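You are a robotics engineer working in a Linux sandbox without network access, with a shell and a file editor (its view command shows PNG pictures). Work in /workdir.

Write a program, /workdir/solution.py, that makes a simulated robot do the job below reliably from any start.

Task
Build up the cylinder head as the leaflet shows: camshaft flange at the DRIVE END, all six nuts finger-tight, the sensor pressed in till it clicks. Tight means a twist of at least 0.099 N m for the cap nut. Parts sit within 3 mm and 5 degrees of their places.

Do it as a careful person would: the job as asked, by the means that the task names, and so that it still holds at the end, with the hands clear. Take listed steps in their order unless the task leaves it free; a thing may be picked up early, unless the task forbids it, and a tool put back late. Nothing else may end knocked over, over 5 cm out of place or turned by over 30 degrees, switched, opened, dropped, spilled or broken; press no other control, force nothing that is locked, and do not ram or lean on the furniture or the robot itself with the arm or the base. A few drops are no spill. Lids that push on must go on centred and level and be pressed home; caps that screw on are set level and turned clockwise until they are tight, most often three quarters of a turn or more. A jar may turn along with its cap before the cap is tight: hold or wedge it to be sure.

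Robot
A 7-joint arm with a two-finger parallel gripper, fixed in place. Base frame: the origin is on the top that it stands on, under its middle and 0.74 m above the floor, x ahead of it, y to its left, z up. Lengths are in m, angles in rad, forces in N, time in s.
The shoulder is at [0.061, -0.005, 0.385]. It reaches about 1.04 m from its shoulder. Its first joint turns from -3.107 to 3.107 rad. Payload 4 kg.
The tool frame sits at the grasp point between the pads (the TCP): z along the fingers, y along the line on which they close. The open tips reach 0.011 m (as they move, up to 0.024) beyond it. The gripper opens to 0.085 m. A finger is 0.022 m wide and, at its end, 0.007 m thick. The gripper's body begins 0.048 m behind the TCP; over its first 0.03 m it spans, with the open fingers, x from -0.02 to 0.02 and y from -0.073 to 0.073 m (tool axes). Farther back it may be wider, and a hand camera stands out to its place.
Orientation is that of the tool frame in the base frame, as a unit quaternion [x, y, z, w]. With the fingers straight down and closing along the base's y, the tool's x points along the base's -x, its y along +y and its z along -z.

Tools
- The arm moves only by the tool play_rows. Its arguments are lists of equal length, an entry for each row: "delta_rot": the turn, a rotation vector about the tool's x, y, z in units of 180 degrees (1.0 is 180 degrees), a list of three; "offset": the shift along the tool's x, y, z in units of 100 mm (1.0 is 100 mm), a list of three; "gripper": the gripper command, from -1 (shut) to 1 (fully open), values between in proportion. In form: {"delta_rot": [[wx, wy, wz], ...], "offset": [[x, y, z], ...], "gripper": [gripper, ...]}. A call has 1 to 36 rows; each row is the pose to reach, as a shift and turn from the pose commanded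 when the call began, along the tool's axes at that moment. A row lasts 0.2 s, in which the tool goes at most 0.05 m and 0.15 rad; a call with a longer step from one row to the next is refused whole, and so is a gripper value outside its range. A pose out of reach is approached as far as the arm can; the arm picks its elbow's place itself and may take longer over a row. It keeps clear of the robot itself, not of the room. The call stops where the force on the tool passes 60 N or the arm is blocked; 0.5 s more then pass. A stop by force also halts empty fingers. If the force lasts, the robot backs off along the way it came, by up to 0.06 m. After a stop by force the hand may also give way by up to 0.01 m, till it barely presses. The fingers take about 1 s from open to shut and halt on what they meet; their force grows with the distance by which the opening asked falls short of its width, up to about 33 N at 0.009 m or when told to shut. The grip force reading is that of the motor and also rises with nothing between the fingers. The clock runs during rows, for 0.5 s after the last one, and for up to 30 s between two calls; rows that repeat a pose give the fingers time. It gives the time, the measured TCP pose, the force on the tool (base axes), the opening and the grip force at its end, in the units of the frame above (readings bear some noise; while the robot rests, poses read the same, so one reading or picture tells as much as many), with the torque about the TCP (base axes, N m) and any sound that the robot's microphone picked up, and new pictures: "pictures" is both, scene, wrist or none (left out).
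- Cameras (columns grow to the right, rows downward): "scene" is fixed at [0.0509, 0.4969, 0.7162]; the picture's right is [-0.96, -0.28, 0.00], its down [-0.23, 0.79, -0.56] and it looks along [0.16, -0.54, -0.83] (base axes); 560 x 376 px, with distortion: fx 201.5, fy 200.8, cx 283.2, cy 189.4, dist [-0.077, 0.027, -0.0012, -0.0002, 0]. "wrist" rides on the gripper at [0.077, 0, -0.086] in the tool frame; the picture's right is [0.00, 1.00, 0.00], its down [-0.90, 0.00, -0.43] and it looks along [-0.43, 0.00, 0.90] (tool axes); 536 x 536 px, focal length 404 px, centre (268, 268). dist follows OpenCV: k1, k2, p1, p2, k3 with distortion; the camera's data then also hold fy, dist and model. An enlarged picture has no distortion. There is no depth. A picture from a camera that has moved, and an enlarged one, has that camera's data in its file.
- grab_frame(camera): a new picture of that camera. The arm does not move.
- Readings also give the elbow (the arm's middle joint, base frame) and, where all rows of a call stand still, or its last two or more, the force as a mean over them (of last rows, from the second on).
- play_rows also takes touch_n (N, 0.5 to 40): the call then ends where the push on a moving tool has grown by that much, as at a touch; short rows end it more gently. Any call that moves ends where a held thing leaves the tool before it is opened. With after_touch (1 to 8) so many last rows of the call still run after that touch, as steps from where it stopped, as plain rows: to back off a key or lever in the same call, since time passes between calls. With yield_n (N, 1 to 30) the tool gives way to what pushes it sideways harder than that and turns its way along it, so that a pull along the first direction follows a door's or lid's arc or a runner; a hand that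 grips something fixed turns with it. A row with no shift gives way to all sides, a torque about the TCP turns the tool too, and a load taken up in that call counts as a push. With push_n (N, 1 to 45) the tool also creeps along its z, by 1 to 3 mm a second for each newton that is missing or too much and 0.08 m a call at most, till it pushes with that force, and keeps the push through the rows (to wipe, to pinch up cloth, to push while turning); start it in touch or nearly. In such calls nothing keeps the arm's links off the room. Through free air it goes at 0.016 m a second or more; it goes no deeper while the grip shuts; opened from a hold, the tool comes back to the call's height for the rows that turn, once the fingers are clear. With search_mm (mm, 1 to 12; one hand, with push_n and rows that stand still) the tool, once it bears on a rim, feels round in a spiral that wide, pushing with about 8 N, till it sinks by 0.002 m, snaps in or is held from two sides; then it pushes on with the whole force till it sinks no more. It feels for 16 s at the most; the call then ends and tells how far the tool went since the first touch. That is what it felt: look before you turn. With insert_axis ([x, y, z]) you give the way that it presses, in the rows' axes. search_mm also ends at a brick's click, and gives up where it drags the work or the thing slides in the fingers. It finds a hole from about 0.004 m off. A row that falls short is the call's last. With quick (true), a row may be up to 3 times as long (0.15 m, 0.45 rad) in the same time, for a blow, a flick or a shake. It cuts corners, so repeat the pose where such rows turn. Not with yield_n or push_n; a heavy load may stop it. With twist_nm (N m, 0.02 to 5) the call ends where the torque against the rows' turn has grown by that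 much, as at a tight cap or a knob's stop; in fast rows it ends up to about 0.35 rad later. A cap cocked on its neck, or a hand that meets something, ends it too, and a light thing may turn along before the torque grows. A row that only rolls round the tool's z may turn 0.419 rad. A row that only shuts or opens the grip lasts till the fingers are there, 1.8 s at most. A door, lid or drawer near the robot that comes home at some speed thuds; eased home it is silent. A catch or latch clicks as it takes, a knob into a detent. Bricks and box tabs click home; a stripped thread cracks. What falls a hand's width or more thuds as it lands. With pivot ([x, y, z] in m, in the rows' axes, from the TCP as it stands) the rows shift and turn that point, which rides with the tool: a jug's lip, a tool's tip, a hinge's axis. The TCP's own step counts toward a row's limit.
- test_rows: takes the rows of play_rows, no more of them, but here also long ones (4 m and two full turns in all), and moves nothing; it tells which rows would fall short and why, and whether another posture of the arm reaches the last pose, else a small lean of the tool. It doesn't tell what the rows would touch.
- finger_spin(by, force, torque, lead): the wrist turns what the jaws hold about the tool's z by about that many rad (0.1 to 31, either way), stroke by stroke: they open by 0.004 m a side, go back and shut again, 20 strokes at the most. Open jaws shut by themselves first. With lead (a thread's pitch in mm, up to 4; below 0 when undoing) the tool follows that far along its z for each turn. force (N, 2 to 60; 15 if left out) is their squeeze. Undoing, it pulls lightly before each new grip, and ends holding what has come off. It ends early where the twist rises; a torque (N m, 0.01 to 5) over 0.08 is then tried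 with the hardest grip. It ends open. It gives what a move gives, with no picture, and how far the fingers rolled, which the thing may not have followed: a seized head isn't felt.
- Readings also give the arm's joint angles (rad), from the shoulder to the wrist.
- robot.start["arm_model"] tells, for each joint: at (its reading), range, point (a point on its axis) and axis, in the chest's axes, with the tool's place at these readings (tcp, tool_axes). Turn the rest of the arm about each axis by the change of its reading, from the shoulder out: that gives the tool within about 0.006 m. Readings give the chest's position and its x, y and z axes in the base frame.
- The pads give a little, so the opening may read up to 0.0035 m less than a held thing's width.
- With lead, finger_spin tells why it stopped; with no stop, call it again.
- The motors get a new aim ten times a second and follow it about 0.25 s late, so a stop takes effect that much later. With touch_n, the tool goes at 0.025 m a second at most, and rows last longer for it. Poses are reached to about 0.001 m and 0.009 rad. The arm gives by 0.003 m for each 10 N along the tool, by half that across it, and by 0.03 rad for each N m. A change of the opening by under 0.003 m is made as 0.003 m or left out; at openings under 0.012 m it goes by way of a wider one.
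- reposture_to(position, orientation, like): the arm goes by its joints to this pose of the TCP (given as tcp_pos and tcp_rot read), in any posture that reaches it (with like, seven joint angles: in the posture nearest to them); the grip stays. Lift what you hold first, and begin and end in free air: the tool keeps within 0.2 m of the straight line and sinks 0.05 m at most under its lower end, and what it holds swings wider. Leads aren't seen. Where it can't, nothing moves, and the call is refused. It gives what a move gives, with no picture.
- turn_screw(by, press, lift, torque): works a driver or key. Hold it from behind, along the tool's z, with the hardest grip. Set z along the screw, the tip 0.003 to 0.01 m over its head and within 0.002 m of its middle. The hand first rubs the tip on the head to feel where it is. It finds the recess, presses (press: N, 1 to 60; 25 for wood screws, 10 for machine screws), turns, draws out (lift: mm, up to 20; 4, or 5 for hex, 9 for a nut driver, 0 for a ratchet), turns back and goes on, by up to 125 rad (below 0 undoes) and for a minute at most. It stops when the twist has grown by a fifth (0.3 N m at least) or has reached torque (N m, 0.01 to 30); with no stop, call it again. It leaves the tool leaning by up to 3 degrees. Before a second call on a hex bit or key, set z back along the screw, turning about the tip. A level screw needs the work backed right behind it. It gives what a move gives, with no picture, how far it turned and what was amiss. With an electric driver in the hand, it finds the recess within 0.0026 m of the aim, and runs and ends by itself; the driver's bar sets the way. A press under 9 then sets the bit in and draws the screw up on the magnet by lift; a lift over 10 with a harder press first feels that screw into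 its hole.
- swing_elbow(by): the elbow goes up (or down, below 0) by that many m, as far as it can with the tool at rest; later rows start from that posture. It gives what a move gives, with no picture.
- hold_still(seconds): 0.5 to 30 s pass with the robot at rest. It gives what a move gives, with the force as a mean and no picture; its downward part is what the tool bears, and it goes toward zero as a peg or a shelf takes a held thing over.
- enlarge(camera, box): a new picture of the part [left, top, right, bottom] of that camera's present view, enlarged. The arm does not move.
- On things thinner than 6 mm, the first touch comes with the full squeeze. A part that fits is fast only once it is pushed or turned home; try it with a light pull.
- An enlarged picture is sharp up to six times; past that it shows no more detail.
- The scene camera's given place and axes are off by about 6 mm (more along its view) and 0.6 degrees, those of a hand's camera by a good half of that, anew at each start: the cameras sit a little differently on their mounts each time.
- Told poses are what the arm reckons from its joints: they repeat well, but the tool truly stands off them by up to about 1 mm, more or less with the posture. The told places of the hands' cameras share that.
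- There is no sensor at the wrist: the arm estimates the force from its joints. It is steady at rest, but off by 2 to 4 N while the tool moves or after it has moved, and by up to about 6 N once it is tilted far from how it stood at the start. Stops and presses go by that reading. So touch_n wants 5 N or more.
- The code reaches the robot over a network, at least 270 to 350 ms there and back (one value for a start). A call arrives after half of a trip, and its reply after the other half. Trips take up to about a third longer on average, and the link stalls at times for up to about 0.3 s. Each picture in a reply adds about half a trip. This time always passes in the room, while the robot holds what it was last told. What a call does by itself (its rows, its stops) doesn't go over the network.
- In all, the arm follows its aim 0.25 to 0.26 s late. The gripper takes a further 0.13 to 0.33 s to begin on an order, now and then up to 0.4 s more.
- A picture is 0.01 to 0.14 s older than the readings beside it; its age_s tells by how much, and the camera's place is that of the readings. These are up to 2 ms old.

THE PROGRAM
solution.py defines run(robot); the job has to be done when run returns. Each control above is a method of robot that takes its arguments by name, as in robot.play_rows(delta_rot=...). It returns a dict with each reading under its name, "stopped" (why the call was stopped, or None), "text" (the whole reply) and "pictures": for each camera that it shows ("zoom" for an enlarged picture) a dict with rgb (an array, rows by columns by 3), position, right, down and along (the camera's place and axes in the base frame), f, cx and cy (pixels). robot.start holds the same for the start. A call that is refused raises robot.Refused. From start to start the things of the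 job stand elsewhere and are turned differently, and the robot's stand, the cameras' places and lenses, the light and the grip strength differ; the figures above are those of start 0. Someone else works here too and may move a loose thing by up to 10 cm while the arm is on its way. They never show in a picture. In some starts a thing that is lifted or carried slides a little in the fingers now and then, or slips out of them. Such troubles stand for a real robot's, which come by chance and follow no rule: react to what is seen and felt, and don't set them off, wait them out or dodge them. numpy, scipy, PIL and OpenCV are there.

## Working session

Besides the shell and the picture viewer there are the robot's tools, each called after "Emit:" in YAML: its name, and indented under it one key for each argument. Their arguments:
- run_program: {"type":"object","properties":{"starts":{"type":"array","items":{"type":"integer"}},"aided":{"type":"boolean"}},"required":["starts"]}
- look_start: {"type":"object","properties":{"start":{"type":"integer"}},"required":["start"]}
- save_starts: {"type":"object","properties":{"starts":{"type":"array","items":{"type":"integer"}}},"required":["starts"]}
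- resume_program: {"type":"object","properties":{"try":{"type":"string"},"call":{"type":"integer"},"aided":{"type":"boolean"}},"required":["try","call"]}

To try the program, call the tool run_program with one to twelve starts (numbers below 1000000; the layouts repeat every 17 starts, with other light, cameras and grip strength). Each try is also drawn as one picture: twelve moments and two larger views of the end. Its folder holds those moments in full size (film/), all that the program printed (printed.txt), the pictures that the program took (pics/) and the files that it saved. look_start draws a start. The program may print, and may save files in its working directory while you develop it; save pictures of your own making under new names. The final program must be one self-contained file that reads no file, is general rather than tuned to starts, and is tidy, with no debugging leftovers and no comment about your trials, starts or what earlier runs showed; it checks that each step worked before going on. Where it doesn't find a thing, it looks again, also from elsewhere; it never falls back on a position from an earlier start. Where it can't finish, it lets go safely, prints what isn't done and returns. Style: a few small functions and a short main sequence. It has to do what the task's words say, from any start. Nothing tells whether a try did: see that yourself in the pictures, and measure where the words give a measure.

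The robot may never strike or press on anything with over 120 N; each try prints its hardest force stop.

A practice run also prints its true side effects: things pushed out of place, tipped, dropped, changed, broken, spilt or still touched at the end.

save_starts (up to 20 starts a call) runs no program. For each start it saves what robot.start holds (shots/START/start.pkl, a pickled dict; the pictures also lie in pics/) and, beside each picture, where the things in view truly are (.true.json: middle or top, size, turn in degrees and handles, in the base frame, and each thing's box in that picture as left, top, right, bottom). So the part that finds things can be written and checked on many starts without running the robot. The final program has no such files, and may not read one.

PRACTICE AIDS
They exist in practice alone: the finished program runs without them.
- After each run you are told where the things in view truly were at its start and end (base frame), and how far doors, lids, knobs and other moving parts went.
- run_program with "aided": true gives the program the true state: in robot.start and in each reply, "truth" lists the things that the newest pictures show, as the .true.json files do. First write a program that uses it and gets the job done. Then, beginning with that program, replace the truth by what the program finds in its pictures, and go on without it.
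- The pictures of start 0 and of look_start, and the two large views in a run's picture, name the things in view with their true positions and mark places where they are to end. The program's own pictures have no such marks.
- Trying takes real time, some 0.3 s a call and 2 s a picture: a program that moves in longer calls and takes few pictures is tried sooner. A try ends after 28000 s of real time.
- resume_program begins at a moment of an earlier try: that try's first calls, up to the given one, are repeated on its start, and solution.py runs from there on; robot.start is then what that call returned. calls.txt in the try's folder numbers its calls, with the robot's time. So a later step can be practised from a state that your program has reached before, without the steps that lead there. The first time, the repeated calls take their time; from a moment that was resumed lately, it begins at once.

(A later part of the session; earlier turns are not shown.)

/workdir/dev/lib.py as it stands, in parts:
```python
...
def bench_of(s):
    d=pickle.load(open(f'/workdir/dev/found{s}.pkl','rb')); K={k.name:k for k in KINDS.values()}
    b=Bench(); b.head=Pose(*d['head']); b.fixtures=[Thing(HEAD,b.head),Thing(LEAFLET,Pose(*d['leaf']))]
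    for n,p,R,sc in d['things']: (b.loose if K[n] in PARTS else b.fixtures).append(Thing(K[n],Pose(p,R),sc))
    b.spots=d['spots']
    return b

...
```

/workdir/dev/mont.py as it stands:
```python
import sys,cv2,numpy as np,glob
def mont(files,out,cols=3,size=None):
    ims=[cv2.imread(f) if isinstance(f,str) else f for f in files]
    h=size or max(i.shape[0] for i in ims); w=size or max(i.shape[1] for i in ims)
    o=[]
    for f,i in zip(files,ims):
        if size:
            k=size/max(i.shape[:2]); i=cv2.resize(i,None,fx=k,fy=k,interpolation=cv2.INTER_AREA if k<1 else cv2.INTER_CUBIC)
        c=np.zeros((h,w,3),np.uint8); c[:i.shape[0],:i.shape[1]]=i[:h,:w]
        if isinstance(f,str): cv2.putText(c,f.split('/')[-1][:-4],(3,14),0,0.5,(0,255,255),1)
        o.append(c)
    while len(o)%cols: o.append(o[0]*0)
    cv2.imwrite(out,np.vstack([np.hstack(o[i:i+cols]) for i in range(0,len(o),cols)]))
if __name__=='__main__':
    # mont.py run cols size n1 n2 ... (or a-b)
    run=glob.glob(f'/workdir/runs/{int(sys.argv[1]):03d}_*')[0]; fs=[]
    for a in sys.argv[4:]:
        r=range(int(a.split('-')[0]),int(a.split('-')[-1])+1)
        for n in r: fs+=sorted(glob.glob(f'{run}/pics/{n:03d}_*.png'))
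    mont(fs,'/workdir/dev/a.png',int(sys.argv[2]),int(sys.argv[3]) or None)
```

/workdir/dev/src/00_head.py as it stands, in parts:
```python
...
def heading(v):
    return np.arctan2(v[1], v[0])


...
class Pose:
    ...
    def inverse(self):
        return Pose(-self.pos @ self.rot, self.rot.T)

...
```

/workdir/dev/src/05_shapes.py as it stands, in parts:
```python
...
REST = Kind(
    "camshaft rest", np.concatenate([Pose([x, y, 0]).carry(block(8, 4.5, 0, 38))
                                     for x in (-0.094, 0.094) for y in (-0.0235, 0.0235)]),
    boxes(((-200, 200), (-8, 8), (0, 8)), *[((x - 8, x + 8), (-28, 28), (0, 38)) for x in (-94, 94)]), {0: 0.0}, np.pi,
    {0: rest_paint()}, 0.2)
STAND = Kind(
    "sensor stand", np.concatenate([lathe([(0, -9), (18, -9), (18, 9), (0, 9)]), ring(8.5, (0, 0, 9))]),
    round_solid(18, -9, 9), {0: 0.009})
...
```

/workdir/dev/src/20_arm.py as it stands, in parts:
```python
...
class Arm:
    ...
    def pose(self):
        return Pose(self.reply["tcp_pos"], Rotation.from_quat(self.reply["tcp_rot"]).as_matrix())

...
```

```bash
cd /workdir && cat dev/src/55_finish.py dev/src/60_job.py; cat /tmp/s36.py; cat dev/build.sh dev/ed.py
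```

```text
# ---------------------------------------------------------------- camshaft, nuts and sensor

def check_flange(arm, bench, seat):
    """Make sure that the seated camshaft has its flange at the drive end; if not, it is loose again."""
    camshaft = see_both_ends(arm, bench, Thing(CAMSHAFT, seat))
    if camshaft.pose.rot[:, 2] @ seat.rot[:, 2] < 0:
        bench.loose.insert(0, camshaft)
        raise Loose("the camshaft lies end for end")


def turning_range(arm, bench, stud, hold):
    """How far the hand can turn clockwise about a stud from this hold."""
    poses = [stud @ spun(-i * np.pi / 12) @ hold for i in range(25)]
    free = np.isfinite(pose_costs(arm, poses, hand_boxes(0.022), bench.obstacles()))
    return max(np.argmin(np.r_[free, False]) - 1, 0) * np.pi / 12


def stroke(arm, stud, angle, sink=0.0, **options):
    """Turn the hand clockwise about a stud, following its thread; tells whether something stopped it."""
    count = int(np.ceil(abs(angle) / (0.18 if arm.aim.rot[2, 2] < -0.9999 else 0.14)))
    rows = [(stud @ spun(-angle * share) @ stud.inverse() @ arm.aim).raised(-(angle * LEAD + sink) * share)
            for share in np.arange(1, count + 1) / count]
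    return arm.play(rows, **options)


def catch_thread(arm, bench, seat):
    """Give a nut that has just been set on its stud a first turn."""
    stroke(arm, seat, np.clip(turning_range(arm, bench, seat, seat.inverse() @ arm.aim), 0.1, 2.0), 0.0005)


def spanner_hold(arm, bench, stud):
    """The hold on a nut that allows the longest strokes, upright if that can be, and their length."""
    options = []
    for lean, yaw in itertools.product((0, 0.15, -0.15, 0.25, -0.25, 0.35, -0.35), np.arange(12) * np.pi / 6):
        rot = stud.rot.T @ pointing_down(yaw, lean)
        hold = Pose((0.011 * abs(lean) - 0.002) * Z - rot[:, 2] * tip_reach(0.013), rot)
        sweep = min((turning_range(arm, bench, stud, hold) - 0.1) // (np.pi / 3), 4) * np.pi / 3
        middle = arm.strain(stud @ spun(-sweep / 2) @ hold)
        options.append((sweep * (1 if lean else 3) - abs(lean) - 0.1 * middle, hold, sweep))
    return max(options, key=lambda option: option[0])[1:]


def run_nut_down(arm, bench, stud):
    """Screw a nut down stroke by stroke; tells whether it got so tight that it forced the pads apart."""
    hold, sweep = spanner_hold(arm, bench, stud)
    start, widths, tight = stud @ hold, [0.013], False
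    arm.opening = 0.022
    travel(arm, bench, start.raised(0.03))
    for _ in range(int(60 / max(sweep, 1))):
        arm.move(start)
        arm.grip(0)
        widths.append(arm.width)
        if stroke(arm, stud, sweep, 0.0006, twist_nm=0.25):
            stroke(arm, stud, 0.12)
            tight = 0.0004 < arm.width - min(widths) < 0.0013
        arm.grip(0.022)
        if tight:
            break
        stroke(arm, stud, 0.3 - (heading(start.rot[:, 1]) - heading(arm.aim.rot[:, 1]) + 0.3) % (2 * np.pi) - 0.001)
    arm.move(arm.aim.raised(HOVER))
    return tight


def screw_down(arm, bench, seat):
    stud, _ = inspect(arm, bench, NUT, seat, 0.0101)
    for _ in range(3):
        tight = run_nut_down(arm, bench, stud)
        stud, height = inspect(arm, bench, NUT, seat, 0.0101)
        if tight and height < 0.0015:
            return
    raise Failed("a nut does not get tight")


def press(arm, bench, spot, extra):
    """Press on a spot with the shut fingertips, with 45 N and then by `extra` metres more."""
    tools = [Pose(spot - rot[:, 2] * tip_reach(0), rot) for lean in (0, 0.15, -0.15, 0.3, -0.3)
             for rot in [pointing_down(yaw, lean) for yaw in np.arange(12) * np.pi / 6]]
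    costs = pose_costs(arm, [tool.raised(0.012) for tool in tools], hand_boxes(0), bench.obstacles())
    tool = tools[np.argmin(costs + [30 * angle_between(tool.rot[:, 2], -Z) for tool in tools])]
    arm.grip(0)
    travel(arm, bench, tool.raised(0.025))
    arm.feel(tool.raised(-0.003))
    arm.push(45, 6)
    if extra:
        arm.play([arm.aim.raised(-extra)])
    arm.move(tool.raised(HOVER))
    arm.grip(0.06)


def press_home(arm, bench, seat):
    bore, _ = inspect(arm, bench, SENSOR, seat, 0.0076)
    for extra in (0, 0.002, 0.003):
        press(arm, bench, bore([0, 0, 0.023]), extra)
        bore, height = inspect(arm, bench, SENSOR, seat, 0.0076)
        if arm.clicked and height < 0.0018:
            return
    raise Failed("the sensor does not click home")


# ---------------------------------------------------------------- the job

def next_part(arm, bench, kind):
    for _ in range(3):
        for thing in bench.loose:
            if thing.kind is kind:
                return thing
        search(arm, bench, kind)
    raise Failed(f"no {kind.name} is to be seen")


def move_part(arm, bench, kind, seat):
    """Take a part and leave it in its seat, or on the bench if it needs a new grip; tells whether it is in the seat."""
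    thing = next_part(arm, bench, kind)
    move = approach(arm, bench, thing, seat.raised(0.008) if kind is NUT else seat)
    if move.width == 0:
        shove(arm, thing, move)
        return False
    grasp(arm, thing, move)
    bench.loose.remove(thing)
    arm.clicked = False
    try:
        (insert if move.final else set_aside)(arm, bench, kind, move)
        if move.final and kind is NUT:
            catch_thread(arm, bench, seat)
    except Mishap as mishap:
        thing.pose = arm.pose @ move.hold.inverse()
        if holding(arm, move):
            print(f"{mishap}; putting it down")
            put_away(arm, bench, thing, move)
            move.final = False
        elif np.linalg.norm((thing.pose.pos - seat.pos)[:2]) > 0.015 or not move.final:
            raise Lost(f"the {kind.name} slipped out of the fingers", thing)
    let_go(arm, kind, move.width + 0.01)
    return move.final


def put_away(arm, bench, thing, move):
    """Put a held thing back on the bench; failing that, set it down where it is."""
    for aside in shift_moves(arm, bench, thing, [move], free_spots(arm, bench, thing))[:2]:
        with suppress(Mishap):
            if holding(arm, move):
                return set_aside(arm, bench, thing.kind, aside)
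    if holding(arm, move):
        arm.feel(arm.aim.at_height(0))
    thing.pose = arm.pose @ move.hold.inverse()
    let_go(arm, thing.kind, move.width + 0.01)
    raise Lost(f"the {thing.kind.name} was let go on the way", thing)


def finish(arm, bench, kind, seat):
    """Fasten a part that has been put into its seat, and see that it is home."""
    if kind is NUT:
        screw_down(arm, bench, seat)
    elif kind is SENSOR:
        press_home(arm, bench, seat)
    else:
        inspect(arm, bench, kind, seat)
    if kind is CAMSHAFT:
        check_flange(arm, bench, seat)
    bench.fitted.append(Thing(kind, seat))


def fit_part(arm, bench, kind, seat):
    """Bring a part of this kind into the seat and fasten it, mending what goes wrong on the way."""
    lost, placed, bench.mishaps = None, False, 0
    for _ in range(20):
        try:
            if lost:
                search(arm, bench, kind, lost)
                lost = None
            if placed:
                view_spot(arm, bench, seat.pos, 0.25)
            placed = placed or move_part(arm, bench, kind, seat)
            if placed:
                return finish(arm, bench, kind, seat)
        except Mishap as mishap:
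            print(f"{mishap}; trying again")
            bench.mishaps += 1
            placed = placed and not isinstance(mishap, Loose)
            lost = mishap.thing if isinstance(mishap, Lost) else lost
            bench.loose = [thing for thing in bench.loose if thing is not lost]
            arm.play(straight(arm.aim, arm.aim.raised(HOVER)))
            arm.raise_elbow()
    raise Failed(f"the {kind.name} would not go into its place")


def withdraw(arm):
    """Set down whatever the fingers still hold, and lift the hand clear."""
    if arm.opening == 0 and arm.width > 0.004:
        arm.feel(arm.aim.at_height(0))
        arm.grip(arm.width + 0.01)
    arm.play(straight(arm.aim, arm.aim.at_height(max(arm.aim.pos[2], 0.3))))


def steps():
    """The parts and their seats in the head's frame, in the leaflet's order."""
    yield from [(TAPPET, Pose([x, 0, DECK_Z - 0.003])) for x in BORES_X]
    yield CAMSHAFT, Pose([0, 0, SADDLE_Z], turn(Y * np.pi / 2))
    yield from [(CAP, Pose([x, 0, SADDLE_Z + 0.011])) for x in SADDLES_X]
    yield from [(NUT, Pose([x, y, NUT_TIGHT_Z])) for x in SADDLES_X for y in (-STUD_Y, STUD_Y)]
    yield SENSOR, Pose([*SENSOR_BORE, DECK_Z + 0.007])


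def run(robot):
    arm, bench = Arm(robot), Bench()
    try:
        survey(arm, bench)
        for kind, seat in steps():
            fit_part(arm, bench, kind, bench.head @ seat)
        print("The cylinder head is built up.")
    except (Failed, Mishap) as reason:
        left = Counter(kind.name for kind, _ in list(steps())[len(bench.fitted):])
        print(f"Stopped: {reason}. Not fitted: {dict(left)}")
    with suppress(Mishap):
        withdraw(arm)


exec(open('/workdir/dev/crop.py').read())
L=load(31,36); p=np.array([0.418,0.273,0.028])
def tumbled(thing,views,obstacles):
    for spread in (1,0.7,0.4):
        starts=RANDOM.normal(0,spread,(10,6))*np.repeat([0.003,0.25],3)
        thing=max([thing]+[best_fit(Thing(thing.kind,thing.pose.nudged(s)),views,obstacles,0) for s in starts],key=lambda t:t.score)
    return thing
rows=[]
for idx in ((50,51,52),(56,57,58),range(62,70)):
    b=bench_at(L[idx[0]]); V=[mkview(L[i]) for i in idx]; H=b.head.inverse()
    ob=np.concatenate([b.obstacles(*[t for t in b.fixtures if t.kind is REST]),b.head.carry(boxes(((-900,900),(-600,-240),(-50,50))))])
    t0=time.time(); C=[]
    for z in (0.008,0.018):
        area=b.area(p+[0.02,-0.06,0],0.18,0.18,z) if len(idx)==3 else b.whole()+[[0,0,z],[0]*3,[0]*3,[0]*3]
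        for q in (0,1,2):
            C+=[best_fit(g,V,ob,0) for g in itertools.islice((g for g in guesses(CAP,q,V,area,ob,40) if not overlaps(g,ob)),4)]
    C.sort(key=lambda t:-t.score)
    print(idx[0],f'{time.time()-t0:.0f}s'); r=[]
    for c in C[:7]:
        t=tumbled(c,V,ob); print('  ',round(c.score,2),t.quarters,(H(t.pose.pos)*1000).round().tolist(),round(float(t.score),2),round(np.degrees(angle_between(t.upward,Z))),overlaps(t,ob))
        r.append(crop(V[1] if len(V)==3 and idx[0]==50 else V[0] if len(V)==3 else V[3],t,f'{t.score:.2f}',180,0.11))
    print(f'{time.time()-t0:.0f}s',flush=True); rows.append(r)
sheet(rows,180)
#!/bin/bash
cd /workdir; cat dev/src/*.py > solution.py
if [ -n "$1" ]; then cat dev/debug.py "$@" dev/quiet.py >> solution.py; fi
python3 -m py_compile solution.py && wc -l solution.py
def sub(f,a,b,n=1):
    import glob
    p=glob.glob(f'/workdir/dev/src/{f}*')[0]; s=open(p).read(); assert s.count(a)>=1,(f,a); assert n==0 or s.count(a)==1,('many',f,a); open(p,'w').write(s.replace(a,b))
def fn(f,name,text):
    """replace a top-level function (or append it)"""
    import glob,re
    p=glob.glob(f'/workdir/dev/src/{f}*')[0]; s=open(p).read()
    m=re.search(r'^def '+name+r'\(.*?(?=^\S|\Z)',s,re.S|re.M)
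    t=text.strip('\n')+'\n\n\n' if text.strip() else ''
    if m:
        m=re.search(r'^def '+name+r'\(.*?(?=^(?:def |class |@|# --|[A-Z_]+ =)|\Z)',s,re.S|re.M); s=s[:m.start()]+t+s[m.end():]
    else: s=s.rstrip('\n')+'\n\n\n'+t
    open(p,'w').write(s)
```

```bash
cd /workdir && cat dev/lib.py dev/crop.py dev/debug.py dev/sum.sh dev/c.sh dev/none.py dev/quiet.py dev/skip.py
```

```text
import glob,pickle,json,sys
exec(''.join(open(f).read() for f in sorted(glob.glob('/workdir/dev/src/*.py'))))
np.set_printoptions(precision=4,suppress=True,linewidth=170)
sys.path.insert(0,'/workdir/dev')
from mont import mont
def rundir(n,s=None): return glob.glob(f'/workdir/runs/{n:03d}_start{s if s is not None else "*"}')[0]
def load(n,s=None):
    d=rundir(n,s); L=pickle.load(open(d+'/log.pkl','rb'))
    for i,l in enumerate(L):
        if 'pic' in l and 'rgb' not in l['pic']: l['pic']['rgb']=cv2.imread(f'{d}/p{i}.jpg')[...,::-1].copy()
    return L
def mkview(l,mount=None):
    m=mount if mount is not None else l.get('mount'); m=np.zeros(6) if m is None else m
    return View(l['pic'],Pose(l['p'],l['R']),l['width'],m)
class Fake:
    def __init__(s,st): s.start=st
def fakearm(s=0): return Arm(Fake(pickle.load(open(f'/workdir/shots/{s}/start.pkl','rb'))))
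SURVEY=survey
def survey(s): return load({1:10,0:11}.get(s,12 if s<10 else 13),s)
def truths(L):
    T=[]
    for l in [dict(truth=L[-1]['start'].get('truth'))]+L[:-1]:
        t=l.get('truth')
        if not t: continue
        if isinstance(t,dict): t=sum(t.values(),[]) if all(isinstance(v,list) for v in t.values()) else t
        for e in t:
            m=e['centre']
            if not any(q['name']==e['name'] and np.linalg.norm(np.array(q['centre'])-m)<0.008 for q in T): T.append(e)
    return T
def ortho(v,frame,ur,vr,res,grid=0.01,axes=(0,1),gamma=0.7):
    u=np.arange(ur[0],ur[1],res); w=np.arange(vr[1],vr[0],-res)
    P=np.zeros((len(w),len(u),3)); P[...,axes[0]]=u[None]; P[...,axes[1]]=w[:,None]
    im=v.sample(v.rgb.astype(np.float32),v.project(frame(P)))[...,::-1]
    im=(255*(np.clip(im,0,255)/255.)**gamma).astype(np.uint8).copy()
    if grid:
        o=im.copy()
        for g in np.arange(np.ceil(ur[0]/grid),ur[1]/grid):
            x=int(round((g*grid-ur[0])/res)); cv2.line(o,(x,0),(x,9999),(0,255,0),1); cv2.putText(im,str(int(round(g*grid*1000))),(x+1,10),0,0.4,(0,0,255),1)
        for g in np.arange(np.ceil(vr[0]/grid),vr[1]/grid):
            y=int(round((vr[1]-g*grid)/res)); cv2.line(o,(0,y),(9999,y),(0,255,0),1); cv2.putText(im,str(int(round(g*grid*1000))),(1,y-1),0,0.4,(0,0,255),1)
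        im=cv2.addWeighted(im,0.8,o,0.2,0)
    return im
DB=pickle.load(open('/workdir/dev/db.pkl','rb'))

KINDS={'bucket tappet':TAPPET,'bearing cap':CAP,'cap nut':NUT,'camshaft sensor':SENSOR,'camshaft':CAMSHAFT,'camshaft rest':REST,'sensor stand':STAND}
def true_thing(t):
    k=KINDS[t['name']]; p=Pose(t['centre'],turn(Z*np.radians(t['yaw'])))
    if k is CAMSHAFT: p=p@Pose([0.0125,0,0],turn(Y*np.pi/2))
    if k is REST: p=p.at_height(0)
    if k is SENSOR and t['tilt']>45: p=p@Pose(rot=turn(Y*np.radians(95)))
    return Thing(k,p)
def overlay(v,things,box=None,scale=1,obst=None):
    im=(255*(v.rgb[...,::-1]/255.)**0.7).astype(np.uint8); im=cv2.resize(im,None,fx=scale,fy=scale,interpolation=cv2.INTER_CUBIC)
    for t in things:
        e=visible_edges(v,t.pose.carry(t.kind.edges),np.zeros((0,4,3)) if obst is None else obst)
        for p in v.project(e[:,0]): cv2.circle(im,tuple(np.round(((p+0.5)*scale-0.5)*8).astype(int).tolist()),10,(0,0,255),-1,cv2.LINE_AA,3)
    return im
def views_of(s):
    L=survey(s); m=np.array(DB[s]['mount'])
    return [mkview(l,m) for l in L[:-1]]

HEAD_SOLID=HEAD.solid; ROBOT_SOLID=np.concatenate([ROBOT_PLATE,ROBOT_COLUMNS])
COUNT={CAMSHAFT:1,REST:1,STAND:1,CAP:3,TAPPET:8,NUT:6,SENSOR:1}
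def bench_of(s):
    d=pickle.load(open(f'/workdir/dev/found{s}.pkl','rb')); K={k.name:k for k in KINDS.values()}
    b=Bench(); b.head=Pose(*d['head']); b.fixtures=[Thing(HEAD,b.head),Thing(LEAFLET,Pose(*d['leaf']))]
    for n,p,R,sc in d['things']: (b.loose if K[n] in PARTS else b.fixtures).append(Thing(K[n],Pose(p,R),sc))
    b.spots=d['spots']
    return b

ALLK={k.name:k for k in (TAPPET,CAMSHAFT,CAP,NUT,SENSOR,REST,STAND,LEAFLET,HEAD)}
def bench_at(l):
    d=l['state']; b=Bench(); b.head=Pose(*d['head'])
    for k in ('fixtures','loose','fitted'): setattr(b,k,[Thing(ALLK[n],Pose(p,R),sc) for n,p,R,sc in d[k]])
    b.spots=b.head(np.array([[x,y,0] for x in np.arange(-0.55,0.55,0.04) for y in np.arange(-0.18,0.18,0.04)]))
    return b
exec(open('/workdir/dev/lib.py').read())
import time
cv2.setNumThreads(1)
def crop(v,t,txt,sz=150,span=0.075,draw=True):
    p=v.project(t.pose.pos); d=np.linalg.norm(v.camera.pos-t.pose.pos)
    k=sz/(span*v.f/d); M=np.array([[k,0,sz/2-k*p[0]],[0,k,sz/2-k*p[1]]])
    im=cv2.warpAffine((255*(v.rgb[...,::-1]/255.)**0.7).astype(np.uint8),M,(sz,sz),flags=cv2.INTER_CUBIC)
    e=facing(t.pose.carry(t.kind.edges),v.camera.pos)
    if draw:
        for q in v.project(e[:,0]): cv2.circle(im,tuple((k*(q-p)+sz/2).round().astype(int).tolist()),0,(0,0,255),-1)
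    cv2.putText(im,txt,(2,12),0,0.42,(0,255,255),1); return im
def sheet(rows,sz=150):
    n=max(map(len,rows)); cv2.imwrite('/workdir/dev/a.png',np.vstack([np.hstack(r+[np.zeros((sz,sz,3),np.uint8)]*(n-len(r))) for r in rows]))
def seeing(L,idx,p,ob):
    out=[]
    for i in idx:
        if i<len(L) and 'pic' in L[i]:
            v=mkview(L[i])
            if v.inside(v.project(p),15) and not hidden(v.camera.pos,np.array([p]),np.concatenate([v.fingers,ob]))[0]: out.append((i,v))
    return out
# ---- development only
import pickle, time, sys
LOG=[]; SEEN={}
cv2.setNumThreads(1)
np.set_printoptions(precision=4,suppress=True,linewidth=170)
_Arm,_Bench=Arm,Bench
class Arm(_Arm):
    def __init__(s,robot): _Arm.__init__(s,robot); SEEN['arm']=s
class Bench(_Bench):
    def __init__(s): _Bench.__init__(s); SEEN['bench']=s
def dump_things(L): return [(t.kind.name,t.pose.pos,t.pose.rot,t.score) for t in L]
def state():
    b=SEEN.get('bench')
    return None if b is None else dict(head=(b.head.pos,b.head.rot),fixtures=dump_things(b.fixtures),loose=dump_things(b.loose),fitted=dump_things(b.fitted))
class Spy:
    def __init__(s,robot): s.r=robot; s.start=robot.start; s.Refused=robot.Refused; s.last=robot.start; s.n=0; s.t0=time.time()
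    def __getattr__(s,name):
        def f(**kw):
            s.n+=1
            r=getattr(s.r,name)(**kw)
            fr=sys._getframe(1); st=[]
            while fr and len(st)<6: st.append(fr.f_code.co_name); fr=fr.f_back
            st=[n for n in st if n not in('play','call','look','<listcomp>','<genexpr>')]
            if name in('grab_frame','enlarge'):
                pic=dict(list(r['pictures'].values())[0]); rgb=pic.pop('rgb')
                cv2.imwrite(f'p{len(LOG)}.jpg',rgb[...,::-1],[cv2.IMWRITE_JPEG_QUALITY,97,cv2.IMWRITE_JPEG_SAMPLING_FACTOR,cv2.IMWRITE_JPEG_SAMPLING_FACTOR_444])
                LOG.append(dict(tag=f'c{s.n} '+st[0],pic=pic,p=np.array(s.last['tcp_pos']),R=Rotation.from_quat(s.last['tcp_rot']).as_matrix(),width=s.last['width'],truth=r.get('truth'),mount=SEEN['arm'].mount.copy(),call=s.n,state=state()))
                print(f'  [{s.n}] pic {len(LOG)-1} {st[0]}')
                if len(LOG)%10==0: pickle.dump(LOG,open('log.pkl','wb'))
            elif name!='test_rows':
                s.last=r
                known=('clock','tcp_','wrist_','width','grip_force','joint angles','elbow','joints allow','chest')
                extra=[l for l in r['text'].split('\n') if not l.startswith(known)]
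                o=' '.join(f'{k}={v}' for k,v in kw.items() if k not in('delta_rot','offset','gripper','position','orientation','like','insert_axis'))
                if name=='play_rows': o+=f" n{len(kw['gripper'])}"
                else: o=name+' '+str(np.round(r['joint angles'],1).tolist())
                h=SEEN['bench'].head; R=Rotation.from_quat(r['tcp_rot']).as_matrix()
                e='H'+str((h.inverse()(r['tcp_pos'])*1000).round(1).tolist()).replace(' ','')
                print(f"  [{s.n}] {st[0]}<{st[1]} {o} t{r['clock']:.0f} {e} L{np.degrees(np.arccos(min(1,-R[2,2]))):.0f} F{np.round(r['wrist_force']).astype(int).tolist()} w{r['width']*1000:.1f} e{100*unit(np.cross(Z,SEEN['arm'].wrist(Pose(r['tcp_pos'],R))))@(r['elbow']-SEEN['arm'].shoulder):.0f} j{np.round(r['joint angles'][4:],1).tolist()}".replace(', ',','),' | '.join(extra))
            return r
        return f
def _wrap(name,show):
    f=globals()[name]
    def g(*a,**k):
        r=f(*a,**k)
        if sys._getframe(1).f_code.co_name not in ('<genexpr>','<listcomp>','find') : print(' '+show(r,*a))
        return r
    globals()[name]=g
def _mm(v): return str((np.asarray(v)*1000).round().astype(int).tolist()).replace(' ','')
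def _H(t): h=SEEN['bench'].head; return f"{t.kind.name} q{t.quarters} {_mm(h.inverse()(t.pose.pos))} ax{_mm(h.rot.T@t.pose.rot[:,2]/10)} s{t.score:.2f}"
_wrap('plan',lambda m,arm,b,t,seat:f"plan {_H(t)} c{m.cost:.0f} w{m.width*1000:.0f} {m.exact} {m.final}")
_wrap('locate',lambda r,t,*a:f"locate {_H(r)} d{_mm(difference(t.pose,r.pose))}")
_wrap('find',lambda r,k,*a:f"find {k.name}: "+'; '.join(_H(t)[len(k.name):] for t in r))
_wrap('right_way_round',lambda r,t,*a:f"ends {_H(r)}")
_wrap('correct_hold',lambda r,arm,b,k,m,v:f"held {_mm(m.hold.pos)}")
_wrap('inspect',lambda r,arm,b,k,*a:f"seated {k.name} {r[1]*1000:.1f}")
_wrap('run_nut_down',lambda r,*a:f"tight {r}")
#!/bin/bash
# dev/sum.sh run : mishaps per start
for d in /workdir/runs/$(printf %03d $((10#$1)))_start*; do echo "== ${d##*start} $(grep -o ' t[0-9]* H' $d/out.txt | tail -1) unwinds $(grep -c reposture $d/out.txt) maxelbow $(grep -o ' e-\?[0-9]* j' $d/out.txt | tr -d 'ej -' | sort -n | tail -1)"; grep -nv '^ ' $d/out.txt | cut -c1-${W:-130} | head -${N:-12}; done
#!/bin/bash
# dev/c.sh run_start pattern before after [nth]
r=${1%%_*}; f=/workdir/runs/$(printf %03d $((10#$r)))_start${1##*_}/out.txt
n=$(grep -n "$2" $f | sed -n "${5:-1}p" | cut -d: -f1); a=$((n-$3)); [ $a -lt 1 ] && a=1
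sed -n "$a,$((n+$4))p" $f | sed 's/; the commanded pose[^|]*//; s/mean force: \[[^]]*\]//; s/the force on the tool changed by as much as was asked/TOUCH/; s/np.float64//g; s/ j\[[^]]*\]//; s/out of reach, approached as far as the arm can/OOR/' | cut -c1-${W:-140}
_run=run
def run(robot):
    import contextlib,traceback
    spy=Spy(robot); tb=None
    with open('out.txt','w',buffering=1) as f, contextlib.redirect_stdout(f):
        try: _run(spy)
        except Exception: tb=traceback.format_exc(); print(tb)
    LOG.append(dict(tag='meta',start={k:v for k,v in robot.start.items() if k!='pictures'},scene=robot.start['pictures']['scene']['position'],state=state(),mount=SEEN['arm'].mount))
    pickle.dump(LOG,open('log.pkl','wb'))
    L=[l for l in open('out.txt') if not l.startswith(' ')]
    print(''.join(L[-8:])[-600:], 'real',round(time.time()-spy.t0),'calls',spy.n)
_steps=steps
def steps():
    S=list(_steps())
    return [S[i] for i in (4,8,9,10,11,12,15,18)]
```

```bash
cd /workdir && tail -30 runs/031_start36/printed.txt | cut -c1-200; grep -n "slip\|Lost\|search\|left the" runs/031_start36/out.txt | head -30 | cut -c1-220; ls runs/031_start36 | head; wc -l runs/031_start36/calls.txt
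```

```text
the bearing cap slipped out of the fingers; trying again
the bearing cap is not where it was; trying again
Stopped: no bearing cap is to be seen. Not fitted: {'bearing cap': 1, 'nut': 6, 'sensor': 1}
 real 662 calls 266
244:  [183] travel<carry  n26 t395 H[-4.4,-132.3,90.2] L3 F[0,0,0] w44.5 e5 j[-0.4,0.5,0.4] stopped in row 13: the held thing left the tool; the commanded pose is now the measured one
245:the bearing cap slipped out of the fingers; trying again
calls.txt
film
film.png
log.pkl
out.txt
p0.jpg
p1.jpg
p10.jpg
p11.jpg
p12.jpg
266 runs/031_start36/calls.txt
```

```bash
cd /workdir && export OMP_NUM_THREADS=1 OPENBLAS_NUM_THREADS=1 && timeout 550 python3 /tmp/s36.py; cat > /tmp/r.py <<'E'
exec(open('/workdir/dev/lib.py').read())
for s in range(17):
    b=bench_of(s); H=b.head.inverse()
    print(s,'robot',(H([0.06,0,0])*1000).round()[:2].tolist(),[(t.kind.name[-4:],(H(t.pose.pos)*1000).round()[:2].tolist(),round(np.degrees(heading(b.head.rot.T@t.pose.rot[:,0])))) for t in b.fixtures if t.kind in (REST,STAND)])
E
python3 /tmp/r.py
```

```text
50 3s
   0.35 1 [64.0, -148.0, 20.0] 0.38 6 False
   0.3 1 [65.0, -148.0, 27.0] 0.44 16 False
   0.29 1 [-141.0, -128.0, 27.0] 0.33 9 False
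   0.25 1 [-107.0, -125.0, 20.0] 0.29 9 False
   0.25 1 [56.0, -140.0, 15.0] 0.32 24 False
   0.23 0 [58.0, -134.0, 25.0] 0.23 0 False
   0.22 1 [48.0, -128.0, 24.0] 0.25 0 False
8s
56 3s
   0.4 1 [63.0, -144.0, 28.0] 0.73 34 False
   0.38 1 [60.0, -144.0, 20.0] 0.55 16 False
   0.33 0 [-158.0, -121.0, 25.0] 0.34 19 False
   0.33 0 [-158.0, -117.0, 17.0] 0.48 22 False
   0.31 1 [-141.0, -121.0, 19.0] 0.34 9 False
   0.28 0 [-134.0, -123.0, 29.0] 0.39 25 False
   0.27 1 [-141.0, -112.0, 23.0] 0.31 12 False
6s
62 16s
   0.43 1 [56.0, -150.0, 14.0] 0.47 35 False
   0.42 1 [57.0, -152.0, 32.0] 0.47 10 False
   0.41 1 [65.0, -146.0, 28.0] 0.63 27 False
   0.37 0 [64.0, -147.0, 33.0] 0.47 10 False
   0.29 0 [55.0, -150.0, 21.0] 0.36 32 False
   0.28 1 [105.0, 81.0, 20.0] 0.29 7 False
   0.27 2 [65.0, -145.0, 27.0] 0.43 7 False
20s
0 robot [-160.0, 265.0] [('tand', [-287.0, -17.0], -5), ('rest', [-28.0, -162.0], -4)]
1 robot [-210.0, 215.0] [('tand', [-287.0, -17.0], -1), ('rest', [-23.0, -119.0], -4)]
2 robot [-210.0, 215.0] [('tand', [-287.0, -17.0], 0), ('rest', [-17.0, -134.0], -2)]
3 robot [-160.0, 265.0] [('tand', [-287.0, -17.0], -4), ('rest', [36.0, -189.0], -1)]
4 robot [-117.0, 283.0] [('tand', [-287.0, -17.0], -3), ('rest', [-19.0, -150.0], 12)]
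5 robot [-210.0, 215.0] [('tand', [-287.0, -17.0], 0), ('rest', [1.0, -164.0], 0)]
6 robot [-260.0, 266.0] [('tand', [-287.0, -17.0], 1), ('rest', [-5.0, -152.0], 9)]
7 robot [-260.0, 264.0] [('tand', [-287.0, -17.0], 2), ('rest', [-10.0, -182.0], -4)]
8 robot [-259.0, 265.0] [('tand', [-287.0, -17.0], -1), ('rest', [-4.0, -180.0], 3)]
9 robot [-260.0, 266.0] [('tand', [-287.0, -17.0], 0), ('rest', [21.0, -170.0], 3)]
10 robot [-259.0, 266.0] [('tand', [-288.0, -17.0], 0), ('rest', [27.0, -182.0], 1)]
11 robot [-118.0, 283.0] [('tand', [-287.0, -18.0], 0), ('rest', [2.0, -163.0], 1)]
12 robot [-218.0, 282.0] [('tand', [-287.0, -17.0], 3), ('rest', [7.0, -143.0], -7)]
13 robot [-268.0, 283.0] [('tand', [-287.0, -17.0], -2), ('rest', [25.0, -166.0], 0)]
14 robot [-217.0, 282.0] [('tand', [-287.0, -17.0], 1), ('rest', [0.0, -160.0], 3)]
15 robot [-210.0, 265.0] [('tand', [-287.0, -17.0], 1), ('rest', [-11.0, -140.0], 2)]
16 robot [-211.0, 265.0] [('tand', [-288.0, -17.0], 1), ('rest', [-3.0, -182.0], -5)]
```

```bash
cd /workdir && for d in runs/02[3-9]_* runs/03[01]_*; do [ -f $d/out.txt ] && grep -H -B1 "left the tool" $d/out.txt | grep -v '^--' | sed 's/runs\///; s/\/out.txt//; s/_start/_/' | grep -o '^[0-9_]*\|\] [a-z_]*<[a-z_]* \| n[0-9]* \|H\[[^]]*\]\|w[0-9.]* \|row [0-9]*' | tr '\n' ' ' | sed 's/\(row [0-9]*\)/\1\n/g'; done | sed 's/  */ /g' | cut -c1-170
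```

```text
025_3 ] grip<grasp n1 H[18.3,-194.6,47.6] w21.3 025_3 ] move<travel n19 H[3.8,-99.2,206.4] w0.0 row 12
 w 025_3 ] grip<grasp n1 H[-367.4,22.2,29.5] w46.8 025_3 ] move<travel n17 H[-530.8,112.7,58.9] w26.8 row 17
 w 026_1 ] grip<grasp n1 H[325.2,-84.1,28.2] w72.0 026_1 ] move<travel n25 H[212.8,-96.4,149.2] w22.0 row 8
 w 027_1 ] grip<grasp n1 H[-481.2,-108.8,41.8] w30.8 027_1 ] travel<carry n23 H[-396.1,-110.5,89.6] w0.0 row 5
 w 027_1 ] grip<grasp n1 H[414.2,23.9,32.6] w13.2 027_1 ] travel<carry n25 H[75.7,-119.4,91.0] w0.0 row 12
 w 027_3 ] grip<grasp n1 H[407.4,-56.1,32.3] w12.7 027_3 ] travel<carry n22 H[353.6,-81.0,80.1] w0.0 row 4
 w 027_3 ] grip<grasp n1 H[-366.3,23.1,28.9] w46.3 027_3 ] travel<carry n10 H[-415.3,-17.4,70.2] w19.5 row 5
 w 027_5 ] grip<grasp n1 H[-475.1,-31.4,43.0] w30.7 027_5 ] travel<carry n20 H[-204.9,-119.6,96.3] w0.0 row 9
 w 027_5 ] grip<grasp n1 H[-295.6,-76.1,46.0] w30.7 027_5 ] travel<carry n19 H[-245.0,-120.1,90.7] w0.0 row 4
 w 027_5 ] grip<grasp n1 H[468.1,-14.1,28.7] w72.3 027_5 ] travel<carry n31 H[405.6,-47.6,69.4] w8.8 row 5
 w 027_5 ] travel<carry n36 H[-147.5,-120.1,110.9] w72.3 027_5 ] travel<carry n13 H[-299.7,-182.4,38.8] w51.5 row 13
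 w 028_20 ] grip<grasp n1 H[-505.9,-136.1,42.0] w30.5 028_20 ] travel<carry n24 H[-455.1,-134.3,91.0] w0.0 row 4
 w 028_20 ] grip<grasp n1 H[-394.7,-229.7,41.9] w30.5 028_20 ] travel<carry n19 H[-322.6,-211.7,90.6] w0.0 row 4
 w 028_20 ] grip<grasp n1 H[-279.2,-79.0,45.1] w30.8 028_20 ] travel<carry n21 H[43.3,-116.1,112.3] w0.0 row 15
 w 028_20 ] grip<grasp n1 H[-253.2,96.5,42.5] w30.8 028_20 ] travel<carry n27 H[-222.2,-121.0,89.4] w0.0 row 11
 w 028_23 ] grip<grasp n1 H[-395.4,-13.8,45.0] w30.7 028_23 ] travel<carry n20 H[-320.1,-77.8,91.6] w0.0 row 5
 w 028_23 ] grip<grasp n1 H[504.8,-27.8,25.5] w72.0 028_23 ] travel<carry n32 H[431.2,-56.0,80.7] w3.2 row 5
 w 028_26 ] grip<grasp n1 H[-529.9,-68.7,41.5] w30.7 028_26 ] travel<carry n22 H[-433.1,-77.0,90.0] w0.0 row 5
 w 028_28 ] grip<grasp n1 H[-55.9,-98.7,42.3] w30.8 028_28 ] travel<carry n19 H[-26.7,-102.1,148.0] w0.0 row 5
 w 028_29 ] grip<grasp n1 H[332.2,-155.1,32.1] w13.1 028_29 ] travel<carry n12 H[242.6,-74.4,168.6] w0.0 row 8
 w 028_31 ] grip<grasp n1 H[-265.5,-212.9,42.1] w30.8 028_31 ] travel<carry n22 H[-151.9,-143.8,119.3] w0.0 row 10
 w 028_31 028_31 ] travel<carry n23 H[-348.2,-113.0,90.0] w0.0 row 18
 w 028_32 ] grip<grasp n1 H[-245.5,6.0,28.2] w46.5 028_32 ] travel<carry n13 H[-245.4,6.5,191.1] w27.5 row 4
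 w 030_18 ] grip<grasp n1 H[-482.3,-108.8,43.0] w30.8 030_18 ] travel<carry n24 H[-320.5,-111.5,99.3] w0.0 row 7
 w 030_18 ] grip<grasp n1 H[-371.2,-116.3,46.0] w30.8 030_18 ] travel<carry n19 H[-220.1,-117.2,119.5] w0.0 row 6
 w 030_18 ] grip<grasp n1 H[33.4,103.8,42.6] w30.8 030_18 ] travel<carry n18 H[67.4,110.6,89.2] w0.0 row 5
 w 030_18 ] grip<grasp n1 H[326.3,-84.9,30.7] w72.1 030_18 ] travel<carry n15 H[295.1,-66.4,89.7] w18.4 row 4
 w 030_18 ] grip<grasp n1 H[324.7,29.6,32.7] w12.8 030_18 ] travel<carry n18 H[294.3,-54.6,89.9] w0.0 row 5
 w 030_18 ] grip<grasp n1 H[379.9,-28.0,31.3] w12.8 030_18 ] travel<carry n11 H[304.0,-27.5,91.7] w0.0 row 5
 w 030_33 ] grip<grasp n1 H[-243.3,10.1,28.7] w33.9 030_33 ] move<carry n2 H[-267.7,10.3,58.9] w0.0 row 2
 w 030_33 row 3
 w 030_33 ] travel<carry n16 H[196.5,35.8,231.5] w0.0 row 3
 w 030_33 ] grip<grasp n1 H[188.3,37.2,150.6] w20.0 030_33 ] travel<carry n6 H[188.2,39.4,189.6] w0.0 row 3
 w 030_33 030_33 ] fit_part<run n2 H[187.1,40.8,231.3] w0.0 row 2
 w 030_33 030_33 ] fit_part<run n2 H[187.7,42.2,228.0] w0.0 row 2
 w 030_34 ] grip<grasp n1 H[-438.8,12.6,42.2] w30.9 030_34 ] travel<carry n26 H[-381.1,-32.9,90.1] w0.0 row 5
 w 030_34 ] grip<grasp n1 H[383.0,-139.5,28.2] w72.1 030_34 ] travel<carry n26 H[-96.9,-124.6,139.4] w16.7 row 17
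 w 031_36 ] feel<grasp n1 H[295.1,-149.3,38.8] w71.8 031_36 ] travel<carry n26 H[-4.4,-132.3,90.2] w44.5 row 13
 w 031_40 ] feel<grasp n1 H[-427.4,-127.1,41.0] w16.3 031_40 ] travel<carry n22 H[-427.2,-129.9,80.0] w0.0 row 3
 w 031_40 ] feel<grasp n1 H[-425.7,-130.4,40.5] w18.9 031_40 ] travel<carry n21 H[-423.9,-136.3,80.2] w0.0 row 4
 w 031_40 031_40 ] fit_part<run n2 H[-401.0,-179.8,74.9] w0.0 row 1
 w 031_42 ] feel<grasp n1 H[-96.1,-104.5,50.3] w30.9 031_42 ] travel<carry n16 H[92.6,-117.2,112.0] w0.0 row 9
 w 031_66 ] feel<grasp n1 H[-275.3,-75.1,52.9] w30.8 031_66 ] travel<carry n20 H[-34.0,-120.1,120.3] w0.0 row 10
 w 031_67 ] feel<grasp n1 H[-420.3,145.7,50.0] w30.8 031_67 ] travel<carry n25 H[-222.4,-119.4,100.4] w0.0 row 14
 w 031_67 ] feel<grasp n1 H[303.7,-40.3,37.3] w72.1 031_67 ] travel<carry n26 H[277.8,-99.8,89.5] w30.8 row 6
 w 031_67 ] feel<grasp n1 H[258.5,-147.7,32.5] w72.1 031_67 ] travel<carry n36 H[116.9,-146.7,130.4] w10.4 row 10
 w 
```

```bash
cd /workdir && for k in "bearing cap" nut tappet sensor; do for q in 0 1 2; do echo -n "$k q$q locate: "; cat runs/031_*/out.txt runs/030_*/out.txt | grep "^ locate $k q$q" | grep -o ' s[0-9.]* ' | tr -d 's ' | sort -n | awk '{a[NR]=$1} END{if(NR)print NR, a[1],a[int(NR*0.02)+1],a[int(NR*0.05)+1],a[int(NR*0.2)+1],a[int(NR*0.5)+1]; else print ""}'; done; done; echo; grep -h "^ find bearing" runs/031_*/out.txt | grep -o 's0\.[0-9]*' | sort | head -12 | tr '\n' ' '; echo; grep -h "^ find nut" runs/031_*/out.txt | grep -o 's0\.[0-9]*' | sort | head -12 | tr '\n' ' '; grep -h "^ find bearing" runs/031_36/out.txt runs/031_start36/out.txt 2>/dev/null| cut -c1-150
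```

```text
bearing cap q0 locate: 37 0.65 0.65 0.67 0.69 0.73
bearing cap q1 locate: 8 0.16 0.16 0.16 0.16 0.68
bearing cap q2 locate: 1 0.67 0.67 0.67 0.67 0.67
nut q0 locate: 81 0.25 0.45 0.49 0.53 0.57
nut q1 locate: 
nut q2 locate: 
tappet q0 locate: 103 0.02 0.12 0.51 0.60 0.62
tappet q1 locate: 10 0.48 0.48 0.48 0.48 0.49
tappet q2 locate: 
sensor q0 locate: 11 0.31 0.31 0.31 0.36 0.38
sensor q1 locate: 47 0.11 0.11 0.57 0.59 0.63
sensor q2 locate: 

s0.45 s0.55 s0.56 s0.58 s0.59 s0.59 s0.60 s0.60 s0.60 s0.60 s0.60 s0.61 
s0.42 s0.44 s0.44 s0.44 s0.44 s0.45 s0.45 s0.45 s0.45 s0.46 s0.46 s0.46  find bearing cap:  q0 [518,-110,11] ax[0,0,100] s0.64;  q0 [218,105,12] ax[0,0,100] s0.61;  q0 [293,-149,14] ax[0,0,100] s0.61
 find bearing cap:  q0 [518,-110,12] ax[0,0,100] s0.80
 find bearing cap:  q0 [295,-149,15] ax[0,0,100] s0.74
 find bearing cap:  q1 [13,-254,11] ax[0,99,-11] s0.45
 find bearing cap: 
 find bearing cap: 
 find bearing cap: 
 find bearing cap: 
 find bearing cap:  q0 [218,104,11] ax[0,0,100] s0.75
 find bearing cap: 
 find bearing cap: 
 find bearing cap: 
 find bearing cap: 
 find bearing cap: 
 find bearing cap: 
```

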